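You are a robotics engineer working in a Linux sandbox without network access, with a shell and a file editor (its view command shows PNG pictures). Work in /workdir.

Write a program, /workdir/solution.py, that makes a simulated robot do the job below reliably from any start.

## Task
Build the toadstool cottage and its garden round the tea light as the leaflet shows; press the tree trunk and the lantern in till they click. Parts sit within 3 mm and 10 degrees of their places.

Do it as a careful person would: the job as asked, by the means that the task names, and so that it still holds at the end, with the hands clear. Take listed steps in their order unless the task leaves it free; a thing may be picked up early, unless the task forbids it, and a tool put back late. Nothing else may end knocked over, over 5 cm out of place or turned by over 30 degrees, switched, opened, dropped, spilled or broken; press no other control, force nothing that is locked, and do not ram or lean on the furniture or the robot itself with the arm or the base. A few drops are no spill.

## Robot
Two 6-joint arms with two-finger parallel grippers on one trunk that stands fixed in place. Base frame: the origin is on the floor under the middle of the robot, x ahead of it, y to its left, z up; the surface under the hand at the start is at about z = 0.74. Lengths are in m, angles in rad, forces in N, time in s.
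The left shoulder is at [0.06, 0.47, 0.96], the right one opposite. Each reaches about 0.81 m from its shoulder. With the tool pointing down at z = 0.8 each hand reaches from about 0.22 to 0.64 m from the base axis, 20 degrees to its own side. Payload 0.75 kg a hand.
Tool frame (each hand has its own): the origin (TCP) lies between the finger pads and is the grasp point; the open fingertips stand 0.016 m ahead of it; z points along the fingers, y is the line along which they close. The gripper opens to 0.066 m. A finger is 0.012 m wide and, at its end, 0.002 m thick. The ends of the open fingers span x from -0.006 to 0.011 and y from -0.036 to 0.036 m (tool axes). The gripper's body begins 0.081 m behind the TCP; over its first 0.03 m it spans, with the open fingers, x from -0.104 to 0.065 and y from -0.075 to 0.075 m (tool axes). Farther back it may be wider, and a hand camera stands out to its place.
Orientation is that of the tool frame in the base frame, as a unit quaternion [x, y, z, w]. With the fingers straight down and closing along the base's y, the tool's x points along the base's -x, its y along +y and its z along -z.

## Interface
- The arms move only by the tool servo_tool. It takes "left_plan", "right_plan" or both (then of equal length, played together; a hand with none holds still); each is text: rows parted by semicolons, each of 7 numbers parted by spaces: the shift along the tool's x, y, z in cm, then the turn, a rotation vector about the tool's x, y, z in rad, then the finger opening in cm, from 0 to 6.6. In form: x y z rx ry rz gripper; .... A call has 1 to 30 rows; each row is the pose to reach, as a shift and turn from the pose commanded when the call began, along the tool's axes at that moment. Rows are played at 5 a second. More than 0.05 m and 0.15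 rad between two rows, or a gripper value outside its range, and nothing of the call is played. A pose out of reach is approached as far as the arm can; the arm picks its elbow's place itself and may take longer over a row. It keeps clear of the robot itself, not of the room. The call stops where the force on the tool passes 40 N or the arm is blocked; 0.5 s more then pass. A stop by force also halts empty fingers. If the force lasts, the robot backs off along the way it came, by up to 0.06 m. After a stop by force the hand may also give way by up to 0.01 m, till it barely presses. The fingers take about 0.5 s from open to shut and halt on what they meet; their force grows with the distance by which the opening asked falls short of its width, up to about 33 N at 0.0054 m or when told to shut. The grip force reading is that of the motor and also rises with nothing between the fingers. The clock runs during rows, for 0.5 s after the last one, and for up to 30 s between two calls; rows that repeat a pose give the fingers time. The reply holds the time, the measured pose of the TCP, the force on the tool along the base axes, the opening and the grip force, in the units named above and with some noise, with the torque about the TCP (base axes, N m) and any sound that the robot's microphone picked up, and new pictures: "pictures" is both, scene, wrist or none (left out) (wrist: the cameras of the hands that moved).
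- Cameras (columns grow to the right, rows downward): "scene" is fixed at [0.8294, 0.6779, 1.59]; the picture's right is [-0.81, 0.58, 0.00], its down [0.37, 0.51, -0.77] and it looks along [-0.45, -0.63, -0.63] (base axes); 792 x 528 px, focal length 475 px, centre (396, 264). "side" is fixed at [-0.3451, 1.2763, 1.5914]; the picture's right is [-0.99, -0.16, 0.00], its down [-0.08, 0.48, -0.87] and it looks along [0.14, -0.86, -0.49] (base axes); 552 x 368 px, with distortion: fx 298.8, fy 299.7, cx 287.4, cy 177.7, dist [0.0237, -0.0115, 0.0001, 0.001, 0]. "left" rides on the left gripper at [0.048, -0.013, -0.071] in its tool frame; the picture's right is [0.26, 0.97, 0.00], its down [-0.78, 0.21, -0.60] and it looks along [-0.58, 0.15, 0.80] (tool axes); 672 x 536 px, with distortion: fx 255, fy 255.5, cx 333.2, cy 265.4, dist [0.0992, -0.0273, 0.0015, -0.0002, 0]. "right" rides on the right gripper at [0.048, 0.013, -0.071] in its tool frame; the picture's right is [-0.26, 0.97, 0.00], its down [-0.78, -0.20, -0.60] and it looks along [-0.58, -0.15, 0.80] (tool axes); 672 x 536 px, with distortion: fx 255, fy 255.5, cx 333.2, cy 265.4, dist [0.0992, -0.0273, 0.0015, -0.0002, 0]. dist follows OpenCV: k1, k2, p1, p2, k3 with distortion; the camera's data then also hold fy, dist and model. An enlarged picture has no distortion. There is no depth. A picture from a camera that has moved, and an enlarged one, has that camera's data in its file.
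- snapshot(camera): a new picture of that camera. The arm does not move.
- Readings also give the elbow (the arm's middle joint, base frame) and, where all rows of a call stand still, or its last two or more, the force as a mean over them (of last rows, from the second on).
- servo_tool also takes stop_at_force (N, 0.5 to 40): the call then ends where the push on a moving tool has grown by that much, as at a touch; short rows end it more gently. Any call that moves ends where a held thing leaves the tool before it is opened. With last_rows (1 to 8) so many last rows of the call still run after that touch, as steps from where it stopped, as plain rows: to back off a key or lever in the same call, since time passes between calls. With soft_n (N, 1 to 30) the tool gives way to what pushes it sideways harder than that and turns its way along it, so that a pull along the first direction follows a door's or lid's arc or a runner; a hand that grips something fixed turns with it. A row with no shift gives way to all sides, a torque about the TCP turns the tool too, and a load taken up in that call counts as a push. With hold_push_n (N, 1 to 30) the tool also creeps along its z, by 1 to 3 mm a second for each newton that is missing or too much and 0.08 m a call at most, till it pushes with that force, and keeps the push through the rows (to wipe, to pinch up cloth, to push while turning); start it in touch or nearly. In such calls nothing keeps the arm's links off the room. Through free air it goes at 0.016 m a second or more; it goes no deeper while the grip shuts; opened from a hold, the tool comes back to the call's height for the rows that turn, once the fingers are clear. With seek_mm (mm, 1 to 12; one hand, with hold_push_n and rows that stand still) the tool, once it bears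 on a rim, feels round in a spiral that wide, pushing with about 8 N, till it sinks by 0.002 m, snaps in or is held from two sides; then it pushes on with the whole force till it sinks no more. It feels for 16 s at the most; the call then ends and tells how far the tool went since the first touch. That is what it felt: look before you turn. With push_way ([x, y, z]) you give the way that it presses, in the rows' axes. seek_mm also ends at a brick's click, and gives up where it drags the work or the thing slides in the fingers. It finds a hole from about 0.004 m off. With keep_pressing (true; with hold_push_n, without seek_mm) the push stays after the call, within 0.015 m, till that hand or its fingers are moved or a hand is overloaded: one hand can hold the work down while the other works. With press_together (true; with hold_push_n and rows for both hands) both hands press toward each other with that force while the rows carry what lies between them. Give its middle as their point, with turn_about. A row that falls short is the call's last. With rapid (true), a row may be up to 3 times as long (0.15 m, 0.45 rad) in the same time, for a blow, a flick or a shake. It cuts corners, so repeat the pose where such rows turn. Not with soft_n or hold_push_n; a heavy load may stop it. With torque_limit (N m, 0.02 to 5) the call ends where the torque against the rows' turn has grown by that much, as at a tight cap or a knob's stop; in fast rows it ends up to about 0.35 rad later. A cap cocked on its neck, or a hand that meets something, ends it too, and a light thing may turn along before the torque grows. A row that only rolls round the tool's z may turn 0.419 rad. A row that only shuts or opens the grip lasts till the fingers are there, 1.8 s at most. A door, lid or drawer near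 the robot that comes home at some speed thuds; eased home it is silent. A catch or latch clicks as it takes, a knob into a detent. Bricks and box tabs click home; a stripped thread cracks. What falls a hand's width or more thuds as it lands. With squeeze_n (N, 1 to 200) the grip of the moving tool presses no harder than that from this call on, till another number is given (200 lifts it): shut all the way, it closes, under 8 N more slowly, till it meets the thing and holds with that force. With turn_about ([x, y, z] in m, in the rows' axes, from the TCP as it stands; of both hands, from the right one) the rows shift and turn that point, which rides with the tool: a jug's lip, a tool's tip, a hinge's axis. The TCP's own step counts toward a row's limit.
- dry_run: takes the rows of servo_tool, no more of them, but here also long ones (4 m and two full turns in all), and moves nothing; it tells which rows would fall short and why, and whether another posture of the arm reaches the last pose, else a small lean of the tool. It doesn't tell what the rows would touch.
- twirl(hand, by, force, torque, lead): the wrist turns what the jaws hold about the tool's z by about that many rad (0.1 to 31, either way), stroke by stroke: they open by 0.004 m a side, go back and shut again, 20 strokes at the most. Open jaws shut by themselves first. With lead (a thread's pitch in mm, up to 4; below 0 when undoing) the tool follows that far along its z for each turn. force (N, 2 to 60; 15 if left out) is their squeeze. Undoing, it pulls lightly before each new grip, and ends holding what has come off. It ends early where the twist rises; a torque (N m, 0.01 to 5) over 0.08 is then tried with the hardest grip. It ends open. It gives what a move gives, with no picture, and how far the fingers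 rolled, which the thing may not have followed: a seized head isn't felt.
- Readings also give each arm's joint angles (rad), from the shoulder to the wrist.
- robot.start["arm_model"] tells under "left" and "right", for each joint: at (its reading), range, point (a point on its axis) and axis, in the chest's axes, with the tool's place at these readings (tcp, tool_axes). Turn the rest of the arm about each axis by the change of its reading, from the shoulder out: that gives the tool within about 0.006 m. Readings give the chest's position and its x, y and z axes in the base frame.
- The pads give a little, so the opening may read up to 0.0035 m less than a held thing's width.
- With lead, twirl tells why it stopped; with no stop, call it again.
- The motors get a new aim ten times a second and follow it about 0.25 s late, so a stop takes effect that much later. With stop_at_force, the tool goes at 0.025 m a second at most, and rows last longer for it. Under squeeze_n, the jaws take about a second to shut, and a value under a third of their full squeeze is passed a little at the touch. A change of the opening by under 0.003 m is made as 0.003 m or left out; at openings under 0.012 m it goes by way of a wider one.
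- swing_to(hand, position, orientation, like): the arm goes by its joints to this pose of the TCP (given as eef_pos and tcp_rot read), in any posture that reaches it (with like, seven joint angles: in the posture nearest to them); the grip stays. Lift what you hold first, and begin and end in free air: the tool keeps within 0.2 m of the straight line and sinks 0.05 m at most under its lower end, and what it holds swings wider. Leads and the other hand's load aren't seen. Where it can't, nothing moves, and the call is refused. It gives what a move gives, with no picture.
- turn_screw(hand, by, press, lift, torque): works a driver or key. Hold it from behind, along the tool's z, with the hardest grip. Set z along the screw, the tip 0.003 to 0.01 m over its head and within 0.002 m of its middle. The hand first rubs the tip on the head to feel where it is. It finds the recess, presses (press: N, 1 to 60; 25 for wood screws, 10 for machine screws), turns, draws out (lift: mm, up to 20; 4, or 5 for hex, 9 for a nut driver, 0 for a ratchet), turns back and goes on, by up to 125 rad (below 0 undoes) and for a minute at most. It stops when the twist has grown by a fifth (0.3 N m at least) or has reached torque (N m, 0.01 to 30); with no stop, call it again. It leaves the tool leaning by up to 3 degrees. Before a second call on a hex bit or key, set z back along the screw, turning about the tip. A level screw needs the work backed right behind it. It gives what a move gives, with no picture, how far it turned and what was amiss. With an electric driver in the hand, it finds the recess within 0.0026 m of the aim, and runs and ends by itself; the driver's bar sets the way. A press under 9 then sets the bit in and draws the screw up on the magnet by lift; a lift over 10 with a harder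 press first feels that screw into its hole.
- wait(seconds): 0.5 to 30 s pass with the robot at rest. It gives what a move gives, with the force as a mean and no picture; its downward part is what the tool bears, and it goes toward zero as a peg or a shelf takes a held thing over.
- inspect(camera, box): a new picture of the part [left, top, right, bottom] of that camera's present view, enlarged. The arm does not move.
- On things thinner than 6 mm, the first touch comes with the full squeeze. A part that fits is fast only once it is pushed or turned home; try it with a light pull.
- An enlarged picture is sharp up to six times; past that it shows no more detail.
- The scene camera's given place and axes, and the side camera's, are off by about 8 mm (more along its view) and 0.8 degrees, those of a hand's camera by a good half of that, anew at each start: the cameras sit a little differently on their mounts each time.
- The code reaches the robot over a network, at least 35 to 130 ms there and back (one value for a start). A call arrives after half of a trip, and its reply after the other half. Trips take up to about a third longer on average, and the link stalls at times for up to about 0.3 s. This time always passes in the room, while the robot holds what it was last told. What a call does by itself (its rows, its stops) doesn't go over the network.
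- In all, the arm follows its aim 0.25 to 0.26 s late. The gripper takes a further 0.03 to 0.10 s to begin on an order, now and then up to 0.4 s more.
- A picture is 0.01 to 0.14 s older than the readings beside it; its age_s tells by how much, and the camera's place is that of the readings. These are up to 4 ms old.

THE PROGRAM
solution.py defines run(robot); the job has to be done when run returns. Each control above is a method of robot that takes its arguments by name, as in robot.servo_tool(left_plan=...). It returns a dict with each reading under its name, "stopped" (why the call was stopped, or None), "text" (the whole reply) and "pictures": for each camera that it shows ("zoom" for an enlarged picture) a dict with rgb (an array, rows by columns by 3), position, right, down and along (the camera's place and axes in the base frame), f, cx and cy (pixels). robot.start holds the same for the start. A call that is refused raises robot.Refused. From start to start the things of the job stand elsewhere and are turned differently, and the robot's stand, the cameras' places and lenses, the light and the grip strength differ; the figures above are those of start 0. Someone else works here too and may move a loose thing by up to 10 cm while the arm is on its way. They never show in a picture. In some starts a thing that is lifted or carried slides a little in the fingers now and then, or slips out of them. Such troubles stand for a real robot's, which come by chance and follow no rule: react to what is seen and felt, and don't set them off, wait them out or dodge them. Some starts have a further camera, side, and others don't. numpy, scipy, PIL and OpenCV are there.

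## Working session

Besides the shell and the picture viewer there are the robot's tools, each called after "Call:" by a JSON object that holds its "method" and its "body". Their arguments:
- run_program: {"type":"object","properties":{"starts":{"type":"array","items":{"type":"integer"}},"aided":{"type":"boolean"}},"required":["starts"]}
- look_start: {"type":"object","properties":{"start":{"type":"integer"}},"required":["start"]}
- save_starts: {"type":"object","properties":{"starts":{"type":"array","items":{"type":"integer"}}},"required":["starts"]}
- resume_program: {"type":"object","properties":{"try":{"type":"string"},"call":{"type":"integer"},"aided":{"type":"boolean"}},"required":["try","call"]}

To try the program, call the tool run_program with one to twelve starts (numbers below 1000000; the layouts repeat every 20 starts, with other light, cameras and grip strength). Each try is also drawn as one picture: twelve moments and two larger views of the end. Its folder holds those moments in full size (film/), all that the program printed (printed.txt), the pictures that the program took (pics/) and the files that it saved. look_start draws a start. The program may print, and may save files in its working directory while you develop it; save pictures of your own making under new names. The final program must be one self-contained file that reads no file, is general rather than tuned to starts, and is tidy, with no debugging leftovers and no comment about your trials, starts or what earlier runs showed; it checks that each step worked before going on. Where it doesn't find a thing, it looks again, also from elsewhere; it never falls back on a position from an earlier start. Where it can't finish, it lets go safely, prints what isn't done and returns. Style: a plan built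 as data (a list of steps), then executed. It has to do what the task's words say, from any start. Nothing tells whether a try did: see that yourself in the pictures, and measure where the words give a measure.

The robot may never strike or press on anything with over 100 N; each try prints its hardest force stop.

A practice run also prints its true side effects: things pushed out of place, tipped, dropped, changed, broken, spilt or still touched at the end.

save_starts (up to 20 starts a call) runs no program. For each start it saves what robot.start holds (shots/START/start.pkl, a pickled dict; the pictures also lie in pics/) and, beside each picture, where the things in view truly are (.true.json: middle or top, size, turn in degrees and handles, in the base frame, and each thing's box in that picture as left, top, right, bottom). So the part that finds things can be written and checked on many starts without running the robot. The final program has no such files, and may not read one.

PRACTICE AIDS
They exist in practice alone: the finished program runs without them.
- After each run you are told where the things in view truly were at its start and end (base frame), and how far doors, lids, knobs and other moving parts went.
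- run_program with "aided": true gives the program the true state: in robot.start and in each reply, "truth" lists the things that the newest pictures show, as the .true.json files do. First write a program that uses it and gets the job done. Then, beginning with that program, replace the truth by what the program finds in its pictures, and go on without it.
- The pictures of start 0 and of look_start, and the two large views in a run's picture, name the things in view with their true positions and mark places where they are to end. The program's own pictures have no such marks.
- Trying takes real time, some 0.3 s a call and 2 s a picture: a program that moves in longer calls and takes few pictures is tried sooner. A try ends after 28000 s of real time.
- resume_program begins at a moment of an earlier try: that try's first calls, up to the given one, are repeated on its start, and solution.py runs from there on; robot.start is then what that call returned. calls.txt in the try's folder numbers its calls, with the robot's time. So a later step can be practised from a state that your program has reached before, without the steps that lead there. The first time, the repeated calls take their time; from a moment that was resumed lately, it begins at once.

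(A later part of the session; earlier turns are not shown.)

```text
truly, at the end (base frame, m): electric tea light middle [0.534, 0.068, 0.785], turned 98.0 degrees; cottage wall middle [0.532, 0.044, 0.806], turned -93.0 degrees; brown door panel middle [0.507, 0.045, 0.805], turned -93.0 degrees; blue window panel middle [0.533, 0.057, 0.827], turned -3.0 degrees; red toadstool roof middle [0.53, 0.015, 0.837], turned 87.0 degrees; white roof spot middle [0.531, 0.034, 0.855], turned 162.0 degrees; white roof spot middle [0.557, 0.013, 0.837], turned -26.0 degrees; white roof spot middle [0.503, 0.016, 0.837], turned -33.0 degrees; large tree tier middle [0.64, 0.35, 0.755], turned -66.0 degrees; medium tree tier middle [0.415, -0.276, 0.756], turned 66.0 degrees; small tree tier middle [0.5, 0.305, 0.761], turned -90.0 degrees; white fence middle [0.595, -0.115, 0.771], turned -90.0 degrees; white fence middle [0.595, -0.19, 0.771], turned -90.0 degrees; tree trunk middle [0.538, -0.011, 0.795], turned -32.0 degrees; garden lantern middle [0.552, -0.304, 0.747], turned -90.0 degrees; pink mailer right inner wall middle [0.445, 0.726, 0.741], turned to 0.0 degrees (shut 90.0, open 0.0)
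truly, parts that move: pink mailer right inner wall turns from 90 (shut) to 0 (open) degrees: 0 at the start, 0 to 0 on the way, 0 at the end
   TEXT ['stops so far: 1'] {}
[731]   TEXT ['stops so far: 1'] {}
[732]   TEXT ['stops so far: 1'] {}
[733]   TEXT ['stops so far: 1'] {}
[734]   TEXT ['stops so far: 1'] {}
[735]   TEXT ['stops so far: 1'] {}
[736]   TEXT ['stops so far: 1'] {}
[737]   TEXT ['stops so far: 1'] {}
[738]   TEXT ['stops so far: 1'] {}
[739]   TEXT ['stops so far: 1'] {}
[740]   TEXT ['stops so far: 1'] {}
[741]   TEXT ['stops so far: 1'] {}
[742]   TEXT ['stops so far: 1'] {}
[743]   TEXT ['stops so far: 1'] {}
[743] CONFIRM ['window 0.03/329 1.8', 'window 0.08/275 2.2', 'door 0.06/297 1.9', 'fence 0.00/0 0.0', 'spot 0.00/0 0.0', 'tea light 0.12/154 0.6']
[743] SURVEY new: [('fence', [590.0, -180.0, 22.0])] lack ['roof', 'wall', 'tea light', 'window', 'door', 'spot'] moved [('block', 1.9)]
[743] ===== 0 tea light real 3014 clock 1941.8
Looking anew, as the tea light has not been found.
  File "solution.py", line 2169, in work
    self.survey()
    
 RuntimeError('too many rounds')
[743] END real 3014
                                                                                                                                                                                                                                                                                                                                                                                                                                                                                                                                                                                                                                                                                                                                                                                                                                                                                                                                                                                                                                                                                                                                                                                                                                                                                                           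                                                                                                                                                                                                                                                 .

start 4: the program ran to its end; ended at 2050 s after 808 calls; force stops 3, the hardest at 40 N; side effects: garden tipped; garden on the floor; tea light on the floor; tree trunk on the floor; picture: runs/022_start4/film.png
truly, at the start (base frame, m): electric tea light middle [0.344, 0.141, 0.764], turned 42.0 degrees; cottage wall middle [0.656, 0.362, 0.771], turned -18.0 degrees; brown door panel middle [0.35, 0.336, 0.767], turned 55.0 degrees; blue window panel middle [0.316, 0.202, 0.759], turned 149.0 degrees; blue window panel middle [0.395, 0.018, 0.759], turned 164.0 degrees; red toadstool roof middle [0.436, -0.287, 0.774], turned 85.0 degrees; white roof spot middle [0.42, 0.264, 0.759], turned -147.0 degrees; white roof spot middle [0.631, 0.115, 0.759], turned 146.0 degrees; white roof spot middle [0.313, 0.29, 0.75], turned -34.0 degrees; white roof spot middle [0.64, 0.183, 0.75], turned 59.0 degrees; large tree tier middle [0.408, 0.187, 0.757], turned 8.0 degrees; medium tree tier middle [0.342, 0.008, 0.756], turned 51.0 degrees; small tree tier middle [0.5, 0.305, 0.761], turned -90.0 degrees; white fence middle [0.595, -0.115, 0.771], turned -90.0 degrees; white fence middle [0.595, -0.19, 0.771], turned -90.0 degrees; tree trunk middle [0.595, -0.25, 0.788], turned -90.0 degrees
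truly, at the end (base frame, m): electric tea light middle [0.467, -0.32, 0.011], turned -77.0 degrees; cottage wall middle [0.655, -0.143, 0.788], turned 29.0 degrees; brown door panel middle [0.638, -0.115, 0.795], turned 31.0 degrees; blue window panel middle [0.623, -0.132, 0.766], turned -59.0 degrees; blue window panel middle [0.667, -0.084, 0.795], turned 48.0 degrees; red toadstool roof middle [0.661, -0.085, 0.766], turned -38.0 degrees; white roof spot middle [0.603, 0.164, 0.758], turned -107.0 degrees; white roof spot middle [0.662, -0.095, 0.746], turned -155.0 degrees; white roof spot middle [0.67, 0.129, 0.75], turned -86.0 degrees; white roof spot middle [0.675, 0.147, 0.75], turned 45.0 degrees; large tree tier middle [0.408, 0.187, 0.757], turned 8.0 degrees; medium tree tier middle [0.342, 0.008, 0.757], turned 51.0 degrees; small tree tier middle [0.5, 0.305, 0.761], turned -90.0 degrees; white fence middle [0.595, -0.115, 0.771], turned -90.0 degrees; white fence middle [0.596, -0.191, 0.771], turned -90.0 degrees; tree trunk middle [0.385, -0.139, 0.033], turned -70.0 degrees
 hardest at 40 N'] {}
[796]   TEXT ['heard: thud, thud, thud, thud', 'stops so far: 5, the hardest at 40 N'] {'heard': 'thud, thud, thud, thud'}
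[797]   TEXT ['stops so far: 5, the hardest at 40 N'] {}
[798]   TEXT ['stops so far: 5, the hardest at 40 N'] {}
[799]   TEXT ['stops so far: 5, the hardest at 40 N'] {}
[800]   TEXT ['stops so far: 5, the hardest at 40 N'] {}
[801]   TEXT ['stops so far: 5, the hardest at 40 N'] {}
[802]   TEXT ['stops so far: 5, the hardest at 40 N'] {}
[803]   TEXT ['stops so far: 5, the hardest at 40 N'] {}
[804]   TEXT ['stops so far: 5, the hardest at 40 N'] {}
[805]   TEXT ['stops so far: 5, the hardest at 40 N'] {}
[806]   TEXT ['stops so far: 5, the hardest at 40 N'] {}
[807]   TEXT ['stops so far: 5, the hardest at 40 N'] {}
[808]   TEXT ['stops so far: 5, the hardest at 40 N'] {}
Looking anew, as the base has not been found again.
  File "solution.py", line 2169, in work
    self.survey()
    
 RuntimeError('too many rounds')
[808] END real 3262
                                                                                                                                                                                                                                                                                                                                                                                                                                                                                                                                                                                                                                                                                                                                                                                                                                                                                                                                                                                                                                                                                                                                                                                                                                                                                                                                                                                                                                                                                                                                                            .

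start 6: the program did not end by itself; ended at 89 s after 32 calls; force stops 0; side effects: none; picture: runs/022_start6/film.png
truly, at the start (base frame, m): electric tea light middle [0.303, 0.262, 0.76], turned 97.0 degrees; cottage wall middle [0.332, 0.009, 0.774], turned 100.0 degrees; brown door panel middle [0.633, -0.183, 0.767], turned -75.0 degrees; blue window panel middle [0.441, 0.135, 0.759], turned 145.0 degrees; blue window panel middle [0.423, -0.331, 0.759], turned -46.0 degrees; red toadstool roof middle [0.5, -0.185, 0.774], turned -78.0 degrees; white roof spot middle [0.348, 0.285, 0.759], turned 98.0 degrees; white roof spot middle [0.508, 0.338, 0.759], turned -18.0 degrees; white roof spot middle [0.644, -0.095, 0.75], turned 95.0 degrees; white roof spot middle [0.425, 0.074, 0.759], turned -118.0 degrees; large tree tier middle [0.434, 0.308, 0.757], turned 44.0 degrees; medium tree tier middle [0.341, -0.171, 0.756], turned 7.0 degrees; small tree tier middle [0.5, 0.255, 0.761], turned -90.0 degrees; white fence middle [0.595, -0.165, 0.771], turned -90.0 degrees; white fence middle [0.595, -0.24, 0.771], turned -90.0 degrees; tree trunk middle [0.595, -0.3, 0.788], turned -90.0 degrees
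truly, at the end (base frame, m): electric tea light middle [0.303, 0.262, 0.76], turned 97.0 degrees; cottage wall middle [0.332, 0.009, 0.774], turned 100.0 degrees; brown door panel middle [0.633, -0.183, 0.767], turned -75.0 degrees; blue window panel middle [0.441, 0.135, 0.759], turned 145.0 degrees; blue window panel middle [0.423, -0.331, 0.759], turned -46.0 degrees; red toadstool roof middle [0.5, -0.185, 0.774], turned -78.0 degrees; white roof spot middle [0.348, 0.285, 0.759], turned 98.0 degrees; white roof spot middle [0.508, 0.338, 0.759], turned -18.0 degrees; white roof spot middle [0.644, -0.095, 0.75], turned 95.0 degrees; white roof spot middle [0.425, 0.074, 0.759], turned -118.0 degrees; large tree tier middle [0.434, 0.308, 0.757], turned 44.0 degrees; medium tree tier middle [0.341, -0.171, 0.756], turned 7.0 degrees; small tree tier middle [0.5, 0.255, 0.761], turned -90.0 degrees; white fence middle [0.595, -0.165, 0.771], turned -90.0 degrees; white fence middle [0.595, -0.24, 0.771], turned -90.0 degrees; tree trunk middle [0.595, -0.3, 0.788], turned -90.0 degrees
[32] CONFIRM []
[32] SURVEY new: 21 lack [] moved []
[32] ===== 0 tea light real 186 clock 89.0
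[32] PICK tea light left [318.03 262.01  11.5 ] tilt 5 w 30.0 open 41.0 q [-0.75  0.34  2.23  0.19  0.56 -0.8 ]

start 7: the program ran to its end; ended at 1796 s after 674 calls; force stops 0; side effects: none; picture: runs/022_start7/film.png
truly, at the start (base frame, m): electric tea light middle [0.268, -0.181, 0.764], turned 44.0 degrees; cottage wall middle [0.599, 0.251, 0.771], turned 86.0 degrees; brown door panel middle [0.472, 0.209, 0.767], turned 146.0 degrees; blue window panel middle [0.299, 0.207, 0.759], turned -44.0 degrees; blue window panel middle [0.369, 0.08, 0.759], turned 9.0 degrees; red toadstool roof middle [0.464, -0.153, 0.774], turned -106.0 degrees; white roof spot middle [0.387, 0.163, 0.759], turned 92.0 degrees; white roof spot middle [0.488, 0.366, 0.759], turned 143.0 degrees; white roof spot middle [0.597, 0.037, 0.75], turned -55.0 degrees; white roof spot middle [0.371, 0.352, 0.759], turned -23.0 degrees; large tree tier middle [0.396, 0.286, 0.757], turned -73.0 degrees; medium tree tier middle [0.337, -0.259, 0.756], turned -166.0 degrees; small tree tier middle [0.45, 0.305, 0.761], turned -90.0 degrees; white fence middle [0.545, -0.115, 0.771], turned -90.0 degrees; white fence middle [0.545, -0.19, 0.771], turned -90.0 degrees; tree trunk middle [0.545, -0.25, 0.788], turned -90.0 degrees
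truly, at the end (base frame, m): cottage wall middle [0.488, 0.073, 0.794], turned -90.0 degrees; brown door panel middle [0.464, 0.073, 0.794], turned -91.0 degrees; blue window panel middle [0.488, 0.097, 0.801], turned -180.0 degrees; blue window panel middle [0.489, 0.049, 0.801], turned 0.0 degrees; red toadstool roof middle [0.488, 0.073, 0.837], turned -180.0 degrees; white roof spot middle [0.488, 0.046, 0.837], turned -13.0 degrees; white roof spot middle [0.461, 0.073, 0.838], turned 141.0 degrees; white roof spot middle [0.597, 0.037, 0.75], turned -55.0 degrees; white roof spot middle [0.488, 0.1, 0.837], turned -107.0 degrees; large tree tier middle [0.396, 0.286, 0.757], turned -73.0 degrees; medium tree tier middle [0.337, -0.259, 0.756], turned -166.0 degrees; small tree tier middle [0.427, 0.233, 0.761], turned -60.0 degrees; white fence middle [0.545, -0.115, 0.771], turned -90.0 degrees; white fence middle [0.545, -0.19, 0.771], turned -90.0 degrees; tree trunk middle [0.545, -0.25, 0.788], turned -90.0 degrees; garden lantern middle [0.386, -0.236, 0.756], turned 164.0 degrees
622] SURVEY new: [] lack [] moved []
[622] ===== 9 spot real 2400 clock 1603.2
Looking anew, as there is no way to take the spot to its place.
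[644]   look right unplaced
[648] CONFIRM ['roof 0.87/452 1.7', 'wall 0.59/332 0.8', 'tea light 0.00/0 0.0', 'window 0.00/0 0.0', 'window 0.00/0 0.0', 'door 0.61/20 0.2', 'spot 0.62/93 1.8', 'spot 0.81/108 2.4', 'spot 0.65/88 1.7']
[648] SURVEY new: [] lack [] moved [('roof', 1.8)]
[648] ===== 9 spot real 2479 clock 1700.0
Looking anew, as there is no way to take the spot to its place.
[674] CONFIRM ['roof 0.89/510 0.9', 'wall 0.54/254 0.4', 'tea light 0.00/0 0.0', 'window 0.00/0 0.0', 'window 0.00/0 0.0', 'door 0.71/22 0.7', 'spot 0.70/92 1.2', 'spot 0.78/106 1.4', 'spot 0.76/100 1.5']
[674] SURVEY new: [] lack [] moved []
[674] ===== 9 spot real 2558 clock 1796.0
Looking anew, as there is no way to take the spot to its place.
  File "solution.py", line 2169, in work
    self.survey()
    
 RuntimeError('too many rounds')
[674] END real 2560
                                                                                                                                                                                                                                                                                                                                                                                                                                                                                                                                                                                                                                                                                                                                                                                                                                                                                                                                                                                                                                                                                                                                                                                                                                                                                                                                                                                                                                                                                                                                                            .

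start 8: the program ran to its end; ended at 539 s after 173 calls; force stops 0; side effects: cottage door is still touched; picture: runs/022_start8/film.png
truly, at the start (base frame, m): electric tea light middle [0.384, -0.14, 0.764], turned 39.0 degrees; cottage wall middle [0.455, 0.165, 0.774], turned -82.0 degrees; brown door panel middle [0.379, 0.243, 0.767], turned -165.0 degrees; blue window panel middle [0.309, 0.225, 0.759], turned 67.0 degrees; blue window panel middle [0.338, 0.166, 0.759], turned 176.0 degrees; red toadstool roof middle [0.35, -0.227, 0.774], turned -101.0 degrees; white roof spot middle [0.6, 0.202, 0.75], turned 163.0 degrees; white roof spot middle [0.443, 0.331, 0.759], turned 176.0 degrees; white roof spot middle [0.578, 0.116, 0.759], turned 141.0 degrees; white roof spot middle [0.587, 0.274, 0.75], turned -147.0 degrees; large tree tier middle [0.268, 0.089, 0.757], turned -105.0 degrees; medium tree tier middle [0.6, -0.29, 0.752], turned 152.0 degrees; small tree tier middle [0.45, 0.255, 0.761], turned -90.0 degrees; white fence middle [0.545, -0.165, 0.771], turned -90.0 degrees; white fence middle [0.545, -0.24, 0.771], turned -90.0 degrees; tree trunk middle [0.545, -0.3, 0.788], turned -90.0 degrees
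truly, at the end (base frame, m): electric tea light middle [0.487, 0.025, 0.785], turned 47.0 degrees; cottage wall middle [0.487, 0.024, 0.794], turned -90.0 degrees; brown door panel middle [0.462, 0.023, 0.852], turned -91.0 degrees; blue window panel middle [0.309, 0.225, 0.759], turned 67.0 degrees; blue window panel middle [0.338, 0.166, 0.759], turned 176.0 degrees; red toadstool roof middle [0.35, -0.227, 0.774], turned -101.0 degrees; white roof spot middle [0.6, 0.202, 0.75], turned 163.0 degrees; white roof spot middle [0.443, 0.331, 0.759], turned 176.0 degrees; white roof spot middle [0.578, 0.116, 0.759], turned 141.0 degrees; white roof spot middle [0.587, 0.274, 0.75], turned -147.0 degrees; large tree tier middle [0.268, 0.089, 0.757], turned -105.0 degrees; medium tree tier middle [0.6, -0.29, 0.752], turned 152.0 degrees; small tree tier middle [0.45, 0.255, 0.761], turned -90.0 degrees; white fence middle [0.545, -0.165, 0.771], turned -90.0 degrees; white fence middle [0.545, -0.24, 0.771], turned -90.0 degrees; tree trunk middle [0.545, -0.3, 0.788], turned -90.0 degrees
 0.  ] tilt 14 drop 1 open 25.5 q [-1.02  0.76  1.3  -0.07  0.83 -0.  ]
Looking anew, as there is no free way for the right arm.
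[173] PLACE door [351.13  -8.92   0.  ] tilt 14 drop 1 open 25.5 q [-1.02  0.76  1.3  -0.07  0.83 -0.  ]
Looking anew, as there is no free way for the right arm.
[173] PLACE door [351.13  -8.92   0.  ] tilt 14 drop 1 open 25.5 q [-1.02  0.76  1.3  -0.07  0.83 -0.  ]
Looking anew, as there is no free way for the right arm.
[173] PLACE door [351.13  -8.92   0.  ] tilt 14 drop 1 open 25.5 q [-1.02  0.76  1.3  -0.07  0.83 -0.  ]
Looking anew, as there is no free way for the right arm.
[173] PLACE door [351.13  -8.92   0.  ] tilt 14 drop 1 open 25.5 q [-1.02  0.76  1.3  -0.07  0.83 -0.  ]
Looking anew, as there is no free way for the right arm.
[173] PLACE door [351.13  -8.92   0.  ] tilt 14 drop 1 open 25.5 q [-1.02  0.76  1.3  -0.07  0.83 -0.  ]
Not done: door, window, roof, spot, trunk, large tier, medium tier, small tier, fence, lantern.
[173] END real 1013
                                                                                                                                                                                                                                                                                                                                                                                                                                                                                                                                                                                                                                                                                                                                                                                                                                                                                                                                                                                                                                                                                                                                                                                                                                                                                                                                                                                                                                                                                                                                                            .

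start 9: the program ran to its end; ended at 1109 s after 372 calls; force stops 0; side effects: none; picture: runs/022_start9/film.png
truly, at the start (base frame, m): electric tea light middle [0.472, -0.048, 0.764], turned 164.0 degrees; cottage wall middle [0.475, 0.252, 0.774], turned -169.0 degrees; brown door panel middle [0.373, 0.211, 0.767], turned -72.0 degrees; blue window panel middle [0.384, 0.141, 0.759], turned 41.0 degrees; blue window panel middle [0.366, -0.008, 0.759], turned 155.0 degrees; red toadstool roof middle [0.481, -0.181, 0.774], turned 112.0 degrees; white roof spot middle [0.477, 0.349, 0.75], turned 175.0 degrees; white roof spot middle [0.618, 0.347, 0.75], turned -160.0 degrees; white roof spot middle [0.699, 0.214, 0.75], turned 30.0 degrees; white roof spot middle [0.616, 0.236, 0.759], turned -5.0 degrees; large tree tier middle [0.399, 0.272, 0.757], turned 57.0 degrees; medium tree tier middle [0.487, -0.292, 0.756], turned 65.0 degrees; small tree tier middle [0.55, 0.255, 0.761], turned -90.0 degrees; white fence middle [0.645, -0.165, 0.771], turned -90.0 degrees; white fence middle [0.645, -0.24, 0.771], turned -90.0 degrees; tree trunk middle [0.645, -0.3, 0.788], turned -90.0 degrees
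truly, at the end (base frame, m): electric tea light middle [0.587, 0.024, 0.785], turned -156.0 degrees; cottage wall middle [0.588, 0.025, 0.794], turned -90.0 degrees; brown door panel middle [0.564, 0.024, 0.794], turned -90.0 degrees; blue window panel middle [0.588, 0.049, 0.801], turned 0.0 degrees; blue window panel middle [0.366, -0.008, 0.759], turned 155.0 degrees; red toadstool roof middle [0.481, -0.181, 0.774], turned 113.0 degrees; white roof spot middle [0.477, 0.349, 0.75], turned 175.0 degrees; white roof spot middle [0.618, 0.347, 0.75], turned -160.0 degrees; white roof spot middle [0.699, 0.214, 0.75], turned 30.0 degrees; white roof spot middle [0.616, 0.236, 0.759], turned -5.0 degrees; large tree tier middle [0.399, 0.272, 0.757], turned 57.0 degrees; medium tree tier middle [0.487, -0.292, 0.756], turned 65.0 degrees; small tree tier middle [0.55, 0.255, 0.761], turned -90.0 degrees; white fence middle [0.645, -0.165, 0.771], turned -90.0 degrees; white fence middle [0.645, -0.24, 0.771], turned -90.0 degrees; tree trunk middle [0.645, -0.3, 0.788], turned -90.0 degrees
0.1  -0.4)deg
[293] ===== 4 window real 1357 clock 822.2
Looking anew, as there is no way to take the window to its place.
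[321] CONFIRM ['wall 0.59/685 0.4', 'tea light 0.65/13 0.5', 'window 0.60/210 0.4', 'door 0.79/228 0.2']
[321] SURVEY new: [] lack [] moved []
[321] ===== 4 window real 1447 clock 922.3
Looking anew, as there is no way to take the window to its place.
[347] CONFIRM ['wall 0.58/667 0.2', 'tea light 0.70/10 0.3', 'window 0.60/204 0.2', 'door 0.77/182 0.2']
[347] SURVEY new: [] lack [] moved []
[347] ===== 4 window real 1533 clock 1017.0
Looking anew, as there is no way to take the window to its place.
[372] CONFIRM ['wall 0.55/673 0.2', 'tea light 0.68/37 0.2', 'window 0.54/188 0.3', 'door 0.83/170 0.2']
[372] SURVEY new: [] lack [] moved []
[372] ===== 4 window real 1619 clock 1109.4
Looking anew, as there is no way to take the window to its place.
  File "solution.py", line 2169, in work
    self.survey()
    
 RuntimeError('too many rounds')
[372] END real 1619
                                                                                                                                                                                                                                                                                                                                                                                                                                                                                                                                                                                                                                                                                                                                                                                                                                                                                                                                                                                                                                                                                                                                                                                                                                                                                                                                                                                                                                                                                                                                                            .

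start 10: the program did not end by itself; ended at 247 s after 73 calls; force stops 0; side effects: none; picture: runs/022_start10/film.png
truly, at the start (base frame, m): electric tea light middle [0.63, -0.077, 0.764], turned -133.0 degrees; cottage wall middle [0.449, 0.151, 0.774], turned -86.0 degrees; brown door panel middle [0.421, -0.12, 0.767], turned -117.0 degrees; blue window panel middle [0.322, 0.106, 0.759], turned -24.0 degrees; blue window panel middle [0.332, -0.099, 0.759], turned -176.0 degrees; red toadstool roof middle [0.369, -0.285, 0.774], turned 17.0 degrees; white roof spot middle [0.584, 0.348, 0.75], turned -113.0 degrees; white roof spot middle [0.494, 0.331, 0.759], turned -52.0 degrees; white roof spot middle [0.357, 0.334, 0.759], turned -64.0 degrees; white roof spot middle [0.346, 0.172, 0.759], turned 52.0 degrees; large tree tier middle [0.416, 0.02, 0.757], turned -121.0 degrees; medium tree tier middle [0.663, -0.172, 0.748], turned 134.0 degrees; small tree tier middle [0.5, 0.255, 0.761], turned -90.0 degrees; white fence middle [0.595, -0.165, 0.771], turned -90.0 degrees; white fence middle [0.595, -0.24, 0.771], turned -90.0 degrees; tree trunk middle [0.595, -0.3, 0.788], turned -90.0 degrees
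truly, at the end (base frame, m): electric tea light middle [0.63, -0.077, 0.764], turned -133.0 degrees; cottage wall middle [0.449, 0.151, 0.774], turned -86.0 degrees; brown door panel middle [0.421, -0.12, 0.767], turned -117.0 degrees; blue window panel middle [0.322, 0.106, 0.759], turned -24.0 degrees; blue window panel middle [0.332, -0.099, 0.759], turned -176.0 degrees; red toadstool roof middle [0.369, -0.285, 0.774], turned 17.0 degrees; white roof spot middle [0.584, 0.348, 0.75], turned -113.0 degrees; white roof spot middle [0.494, 0.331, 0.759], turned -52.0 degrees; white roof spot middle [0.357, 0.334, 0.759], turned -64.0 degrees; white roof spot middle [0.346, 0.172, 0.759], turned 52.0 degrees; large tree tier middle [0.416, 0.02, 0.757], turned -121.0 degrees; medium tree tier middle [0.663, -0.172, 0.748], turned 134.0 degrees; small tree tier middle [0.5, 0.255, 0.761], turned -90.0 degrees; white fence middle [0.595, -0.165, 0.771], turned -90.0 degrees; white fence middle [0.595, -0.24, 0.771], turned -90.0 degrees; tree trunk middle [0.595, -0.3, 0.788], turned -90.0 degrees
[32] CONFIRM []
[32] SURVEY new: 21 lack [] moved []
[32] ===== 0 tea light real 434 clock 89.8
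[32] PICK tea light right [624.99 -77.03  15.45] tilt 38 w 30.0 open 41.0 q [ 0.64  1.07  0.91 -0.14  0.5   0.13]
[34]   m1 tea light s=0.75 n=382 d( -0.2   0.2  -0.3)mm (  0.3   0.3   0.0)deg doubt 0.19
[38]   m2 tea light s=0.75 n=618 d(  0.1  -0.0   0.2)mm ( -0.3  -0.3  -0.0)deg doubt 0.12
[39]   correct right d( -0.1   0.7  -1.4)mm ( -0.0  -0.0   0.0)deg
[40]   correct right d(  1.0   0.0   4.3)mm (  0.0  -0.0   0.0)deg
[41]   correct right d( -1.2  -0.3  -1.5)mm ( -0.0  -0.0   0.0)deg
[42]   slide right [ -0.4   -0.45 -33.83] short [1.83 1.25 4.38] F [-3.54 -2.66  1.82] lag [  2.87 -11.07  -3.86  -5.64 -10.48   6.29]
[43]   m3 tea light s=0.72 n=263 d(  0.7   0.2  -0.1)mm (  0.1  -0.1   0.0)deg doubt 0.22
[44]   slide right [ 0.    0.   28.89] short [-0.56 -0.83  0.05] F [ 6.23  4.72 -2.99] lag [ -1.35 -48.89   2.25   0.9    1.06  -1.87]
[45]   correct right d(  1.6   0.1   3.9)mm (  0.0  -0.0  -0.0)deg
[46]   correct right d( -4.8  -1.2 -24.7)mm ( -0.0   0.0   0.0)deg
[47]   correct right d( -0.1   0.6  -0.1)mm ( -0.0   0.0   0.0)deg
[48]   slide right [ -0.74   0.19 -28.83] short [2.5  1.06 2.18] F [-2.72 -2.23  1.47] lag [ 3.19 -8.74 -9.06 -6.38 -2.79  7.11]
[49]   m4 tea light s=0.71 n=265 d(  0.2  -0.0  -0.1)mm (  0.1  -0.1   0.0)deg doubt 0.23
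[50]   slide right [ 0.    0.   28.89] short [ 0.42 -0.76  1.15] F [ 3.87  3.55 -3.51] lag [ -1.87 -47.94   1.7    0.04  -2.46   0.45]
[51]   correct right d(  3.1   0.1   2.8)mm ( -0.0   0.0   0.0)deg
[52]   correct right d( -5.3  -0.1 -25.4)mm ( -1.7   1.8   0.4)deg
[53]   slide right [  0.1   -0.47 -28.23] short [1.48 0.95 2.39] F [-3.11 -2.85  2.  ] lag [  2.63 -10.06  -5.39  -6.59  -7.05   6.94]
[54]   m5 tea light s=0.75 n=265 d( -0.0  -0.0   0.0)mm ( -0.0   0.1   0.0)deg doubt 0.22
[55]   slide right [ 0.    0.   28.89] short [-0.11  0.2  -0.74] F [ 6.78  5.33 -3.13] lag [ -1.55 -44.62   2.23   5.25  -4.37  -2.71]
Looking anew, as the fingers don't get round the tea light.

start 11: the program ran to its end; ended at 1996 s after 733 calls; force stops 0; side effects: cottage roof on the floor; roof spot on the floor; roof spot on the floor; roof spot on the floor; roof spot on the floor; picture: runs/022_start11/film.png
truly, at the start (base frame, m): electric tea light middle [0.273, -0.038, 0.764], turned 140.0 degrees; cottage wall middle [0.455, 0.065, 0.774], turned -82.0 degrees; brown door panel middle [0.288, -0.206, 0.767], turned -121.0 degrees; blue window panel middle [0.29, 0.153, 0.759], turned -103.0 degrees; blue window panel middle [0.378, -0.002, 0.759], turned 90.0 degrees; red toadstool roof middle [0.45, -0.285, 0.774], turned -78.0 degrees; white roof spot middle [0.353, 0.177, 0.759], turned 59.0 degrees; white roof spot middle [0.48, 0.2, 0.759], turned -94.0 degrees; white roof spot middle [0.381, 0.087, 0.759], turned 170.0 degrees; white roof spot middle [0.485, 0.235, 0.759], turned -110.0 degrees; large tree tier middle [0.601, 0.259, 0.748], turned -26.0 degrees; medium tree tier middle [0.6, -0.177, 0.752], turned 10.0 degrees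; small tree tier middle [0.45, 0.155, 0.761], turned -90.0 degrees; white fence middle [0.545, -0.265, 0.771], turned -90.0 degrees; white fence middle [0.545, -0.34, 0.771], turned -90.0 degrees; tree trunk middle [0.545, -0.4, 0.788], turned -90.0 degrees
truly, at the end (base frame, m): electric tea light middle [0.483, -0.118, 0.785], turned 86.0 degrees; cottage wall middle [0.444, -0.18, 0.805], turned -56.0 degrees; brown door panel middle [0.431, -0.161, 0.795], turned -56.0 degrees; blue window panel middle [0.346, -0.124, 0.756], turned 14.0 degrees; blue window panel middle [0.436, -0.206, 0.776], turned -92.0 degrees; red toadstool roof middle [0.144, 0.546, 0.022], turned 97.0 degrees; large tree tier middle [0.601, 0.259, 0.748], turned -26.0 degrees; medium tree tier middle [0.6, -0.177, 0.752], turned 9.0 degrees; small tree tier middle [0.45, 0.155, 0.761], turned -90.0 degrees; white fence middle [0.545, -0.265, 0.771], turned -90.0 degrees; white fence middle [0.545, -0.34, 0.771], turned -90.0 degrees; tree trunk middle [0.487, -0.197, 0.795], turned -43.0 degrees; garden lantern middle [0.514, -0.401, 0.756], turned -26.0 degrees; pink mailer right inner wall middle [0.395, 0.576, 0.741], turned to 0.0 degrees (shut 90.0, open 0.0); pink mailer right wall top middle [0.395, 0.605, 0.741], turned to 0.0 degrees (shut 90.0, open 0.0); pink mailer right outer wall middle [0.395, 0.635, 0.741], turned to -0.0 degrees (shut 90.0, open 0.0)
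truly, parts that move: pink mailer right inner wall turns from 90 (shut) to 0 (open) degrees: 0 at the start, 0 to 0 on the way, 0 at the end; pink mailer right wall top turns from 90 (shut) to 0 (open) degrees: 0 at the start, 0 to 0 on the way, 0 at the end; pink mailer right outer wall turns from 90 (shut) to 0 (open) degrees: -0 at the start, -0 to -0 on the way, -0 at the end
ag [ 5.1  -4.88 -5.15 -0.54 -1.55  2.82]
[722]   m214 tea light s=0.81 n=334 d( -0.2   0.4   0.6)mm (  1.5   3.2  -0.0)deg doubt 0.17
[722]     height 2.0 aside 0.40 turn 4.2
[723]   slide right [ 0.   -0.   -3.48] short [ 0.12 -0.85 -0.96] F [0.61 0.33 3.38] lag [ 4.2  -3.64 -4.21 -1.69 -2.04  2.5 ]
[726]   m216 tea light s=0.79 n=332 d(  0.3   0.1   0.9)mm ( -1.4  -3.7   0.0)deg doubt 0.17
[726]     height 0.5 aside 0.57 turn 0.3
[728]   slide right [ 0.17  0.2  25.  ] short [-0.42  1.4   1.57] F [-0.04  0.48 -2.7 ] lag [  1.88 -39.2  -20.18  -0.12   7.03   2.34]
[731]   m218 tea light s=0.86 n=379 d( -0.3   0.6   0.5)mm ( -0.0  -0.2   0.0)deg doubt 0.16
[731]     height 0.5 aside 0.68 turn 0.2
[731] SEATED tea light d( -0.3   0.6   0.5)mm ( -0.1  -0.2   0.0)deg
[731] ===== 1 wall real 3189 clock 1982.8
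Looking anew, as there is no way to take the wall to its place.
  File "solution.py", line 2169, in work
    self.survey()
    
 RuntimeError('too many rounds')
[733] END real 3198
                                                                                                                                                                                                                                                                                                                                                                                                                                                                                                                                                                                                                                                                                                                                                                                                                                                                                                                                                                                                                                                                                                                                                                                                                                                                                                                                                                                                                                                                                                                                                            .

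start 12: the program did not end by itself; ended at 443 s after 154 calls; force stops 0; side effects: none; picture: runs/022_start12/film.png
truly, at the start (base frame, m): electric tea light middle [0.304, 0.234, 0.761], turned -51.0 degrees; cottage wall middle [0.641, 0.341, 0.77], turned 31.0 degrees; brown door panel middle [0.38, -0.199, 0.767], turned 99.0 degrees; blue window panel middle [0.382, 0.194, 0.759], turned 40.0 degrees; blue window panel middle [0.42, -0.321, 0.759], turned 109.0 degrees; red toadstool roof middle [0.488, -0.164, 0.774], turned -102.0 degrees; white roof spot middle [0.621, 0.135, 0.759], turned -179.0 degrees; white roof spot middle [0.441, 0.099, 0.759], turned 3.0 degrees; white roof spot middle [0.576, 0.153, 0.761], turned 27.0 degrees; white roof spot middle [0.542, 0.343, 0.75], turned 71.0 degrees; large tree tier middle [0.401, 0.309, 0.757], turned -27.0 degrees; medium tree tier middle [0.417, -0.051, 0.756], turned -136.0 degrees; small tree tier middle [0.5, 0.255, 0.761], turned -90.0 degrees; white fence middle [0.595, -0.165, 0.771], turned -90.0 degrees; white fence middle [0.595, -0.24, 0.771], turned -90.0 degrees; tree trunk middle [0.595, -0.3, 0.788], turned -90.0 degrees
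truly, at the end (base frame, m): electric tea light middle [0.537, 0.023, 0.785], turned 94.0 degrees; cottage wall middle [0.536, 0.024, 0.794], turned -90.0 degrees; brown door panel middle [0.511, 0.024, 0.794], turned -90.0 degrees; blue window panel middle [0.382, 0.194, 0.759], turned 40.0 degrees; blue window panel middle [0.42, -0.321, 0.759], turned 109.0 degrees; red toadstool roof middle [0.488, -0.164, 0.774], turned -102.0 degrees; white roof spot middle [0.621, 0.135, 0.759], turned -179.0 degrees; white roof spot middle [0.441, 0.099, 0.759], turned 3.0 degrees; white roof spot middle [0.576, 0.153, 0.761], turned 27.0 degrees; white roof spot middle [0.542, 0.343, 0.75], turned 70.0 degrees; large tree tier middle [0.401, 0.309, 0.757], turned -27.0 degrees; medium tree tier middle [0.417, -0.051, 0.756], turned -136.0 degrees; small tree tier middle [0.5, 0.255, 0.761], turned -90.0 degrees; white fence middle [0.595, -0.165, 0.771], turned -90.0 degrees; white fence middle [0.595, -0.24, 0.771], turned -90.0 degrees; tree trunk middle [0.595, -0.3, 0.788], turned -90.0 degrees
hort [ 0.71  0.37 -1.77] F [ 1.15  1.32 -2.57] lag [ -1.51 -31.66 -11.13  -2.51   5.77  -6.3 ]
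[113]   m30 door s=0.96 n=235 d( -2.2   0.0   2.3)mm ( -0.1   1.3  -0.3)deg doubt 0.23
[113]   grip vs plan d( -1.9  -0.6  -3.5)mm (  0.5   0.7  -0.8)deg pad in thing [ 0.23 -0.27 27.53]
[113] PLACE door [517.22  33.97  26.42] tilt 38 drop 9 open 25.8 q [ 0.68  1.06  0.75  0.61  0.97 -1.12]
[119]   m32 door s=0.87 n=317 d( -0.3  -0.3  -0.3)mm (  0.1   0.2  -0.2)deg doubt 0.12
[119]     height 47.7 aside 1.22 turn 0.6
[120]   correct right d(  0.8  -0.3  -0.8)mm (  0.0   0.0   0.0)deg
[123]   m34 door s=0.86 n=319 d( -0.1  -0.1   0.0)mm ( -0.1   0.1   0.0)deg doubt 0.12
[123]     height 49.0 aside 2.02 turn 0.7
[124]   correct right d( -0.6   1.5  -2.1)mm (  0.0   0.0   0.0)deg
[127]   m36 door s=0.80 n=317 d( -0.2  -0.0  -0.3)mm (  0.1   0.1  -0.0)deg doubt 0.12
[127]     height 47.9 aside 1.44 turn 0.7
[128]   correct right d( -0.5  -0.9  -1.0)mm (  0.0   0.0   0.0)deg
[131]   m38 door s=0.87 n=329 d(  0.2   0.1   0.4)mm (  0.0   0.0   0.1)deg doubt 0.11
[131]     height 45.4 aside 0.54 turn 1.0
[132]   slide right [ 0.02 -0.   -6.27] short [-0.26 -0.92 -0.88] F [0.11 0.02 1.6 ] lag [  2.35 -15.44  11.53  12.98 -12.19 -10.57]
[135]   m40 door s=0.87 n=317 d( -0.1  -0.1  -0.0)mm ( -0.0   0.1  -0.1)deg doubt 0.11
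[135]     height 39.7 aside 0.41 turn 0.9
[136]   slide right [  0.09   0.02 -32.21] short [0.69 1.08 1.22] F [-1.25 -1.32  1.4 ] lag [  2.64 -14.56   7.22  14.53 -13.17  -9.77]
[139]   m42 door s=0.85 n=245 d(  0.1   0.1  -0.1)mm ( -0.0   0.2   0.2)deg doubt 0.13
[139]     height 6.0 aside 0.72 turn 1.0
[141]   slide right [-0.01 -0.02 25.  ] short [-1.64 -0.77 -4.32] F [ 0.53  0.39 -3.26] lag [  0.38 -54.16   4.85   8.56  -5.45  -7.94]
[144]   m44 door s=0.89 n=346 d( -0.6  -0.4   0.5)mm ( -0.3  -0.1   0.0)deg doubt 0.13
[144]     height 0.6 aside 0.74 turn 0.1
[144] SEATED door d( -0.6  -0.5   0.6)mm ( -0.1   0.1   0.0)deg
[144] ===== 3 window real 961 clock 406.4
[144] PICK window right [ 425.02 -311.14   10.09] tilt 37 w 14.0 open 25.0 q [ 0.71  0.62  1.82 -0.71  1.07  2.41]
[149]   m45 window s=0.88 n=559 d(  0.1   0.0   0.2)mm ( -0.1  -0.7  -0.5)deg doubt 0.14
[152]   m46 window s=0.80 n=830 d( -0.2  -0.0  -0.1)mm ( -0.2   0.6   0.1)deg doubt 0.08
[153]   correct right d( -0.9   0.4  -1.4)mm (  0.0   0.0   0.0)deg
[154]   slide right [ -0.34   0.29 -15.52] short [0.12 0.75 1.63] F [-2.52 -2.26  1.89] lag [  5.42  -8.68 -11.13  -3.7    2.44   1.63]

start 13: the program ran to its end; ended at 1829 s after 671 calls; force stops 1, the hardest at 40 N; side effects: none; picture: runs/022_start13/film.png
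truly, at the start (base frame, m): electric tea light middle [0.323, 0.182, 0.764], turned -13.0 degrees; cottage wall middle [0.483, 0.184, 0.774], turned -168.0 degrees; brown door panel middle [0.398, 0.122, 0.767], turned 167.0 degrees; blue window panel middle [0.327, -0.131, 0.759], turned -54.0 degrees; blue window panel middle [0.37, -0.144, 0.759], turned 89.0 degrees; red toadstool roof middle [0.471, -0.196, 0.774], turned 166.0 degrees; white roof spot middle [0.654, 0.113, 0.75], turned -19.0 degrees; white roof spot middle [0.427, 0.279, 0.759], turned 11.0 degrees; white roof spot middle [0.316, 0.224, 0.759], turned 56.0 degrees; white roof spot middle [0.521, 0.309, 0.759], turned -57.0 degrees; large tree tier middle [0.367, 0.311, 0.757], turned 65.0 degrees; medium tree tier middle [0.309, -0.022, 0.754], turned -143.0 degrees; small tree tier middle [0.5, 0.255, 0.761], turned -90.0 degrees; white fence middle [0.595, -0.165, 0.771], turned -90.0 degrees; white fence middle [0.595, -0.24, 0.771], turned -90.0 degrees; tree trunk middle [0.595, -0.3, 0.788], turned -90.0 degrees
truly, at the end (base frame, m): cottage wall middle [0.523, -0.001, 0.794], turned -101.0 degrees; brown door panel middle [0.499, 0.004, 0.794], turned -101.0 degrees; blue window panel middle [0.528, 0.023, 0.801], turned 169.0 degrees; red toadstool roof middle [0.523, -0.001, 0.837], turned 79.0 degrees; white roof spot middle [0.518, -0.028, 0.838], turned -37.0 degrees; white roof spot middle [0.529, 0.025, 0.837], turned 127.0 degrees; white roof spot middle [0.55, -0.007, 0.837], turned -61.0 degrees; white roof spot middle [0.497, 0.004, 0.837], turned -61.0 degrees; large tree tier middle [0.367, 0.311, 0.757], turned 65.0 degrees; medium tree tier middle [0.308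, -0.022, 0.754], turned -143.0 degrees; small tree tier middle [0.5, 0.255, 0.761], turned -90.0 degrees; white fence middle [0.595, -0.165, 0.771], turned -90.0 degrees; white fence middle [0.595, -0.24, 0.771], turned -90.0 degrees; tree trunk middle [0.516, -0.078, 0.795], turned -74.0 degrees; garden lantern middle [0.389, -0.337, 0.753], turned 143.0 degrees; pink mailer right inner wall middle [0.445, 0.676, 0.741], turned to 0.0 degrees (shut 90.0, open 0.0)
truly, parts that move: pink mailer right inner wall turns from 90 (shut) to 0 (open) degrees: 0 at the start, 0 to 0 on the way, 0 at the end
r: 1, the hardest at 40 N'] {}
[658]   TEXT ['stops so far: 1, the hardest at 40 N'] {}
[659]   TEXT ['stops so far: 1, the hardest at 40 N'] {}
[660]   TEXT ['stops so far: 1, the hardest at 40 N'] {}
[661]   TEXT ['stops so far: 1, the hardest at 40 N'] {}
[662]   TEXT ['stops so far: 1, the hardest at 40 N'] {}
[663]   TEXT ['stops so far: 1, the hardest at 40 N'] {}
[664]   TEXT ['stops so far: 1, the hardest at 40 N'] {}
[665]   TEXT ['stops so far: 1, the hardest at 40 N'] {}
[666]   TEXT ['stops so far: 1, the hardest at 40 N'] {}
[667]   TEXT ['stops so far: 1, the hardest at 40 N'] {}
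[668]   TEXT ['stops so far: 1, the hardest at 40 N'] {}
[669]   TEXT ['stops so far: 1, the hardest at 40 N'] {}
[670]   TEXT ['stops so far: 1, the hardest at 40 N'] {}
[671]   TEXT ['stops so far: 1, the hardest at 40 N'] {}
Looking anew, as the base has not been found again.
  File "solution.py", line 2169, in work
    self.survey()
    
 RuntimeError('too many rounds')
[671] END real 2848
                                                                                                                                                                                                                                                                                                                                                                                                                                                                                                                                                                                                                                                                                                                                                                                                                                                                                                                                                                                                                                                                                                                                                                                                                                                                                                                                                                                                                                                                                                                                                            .
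```

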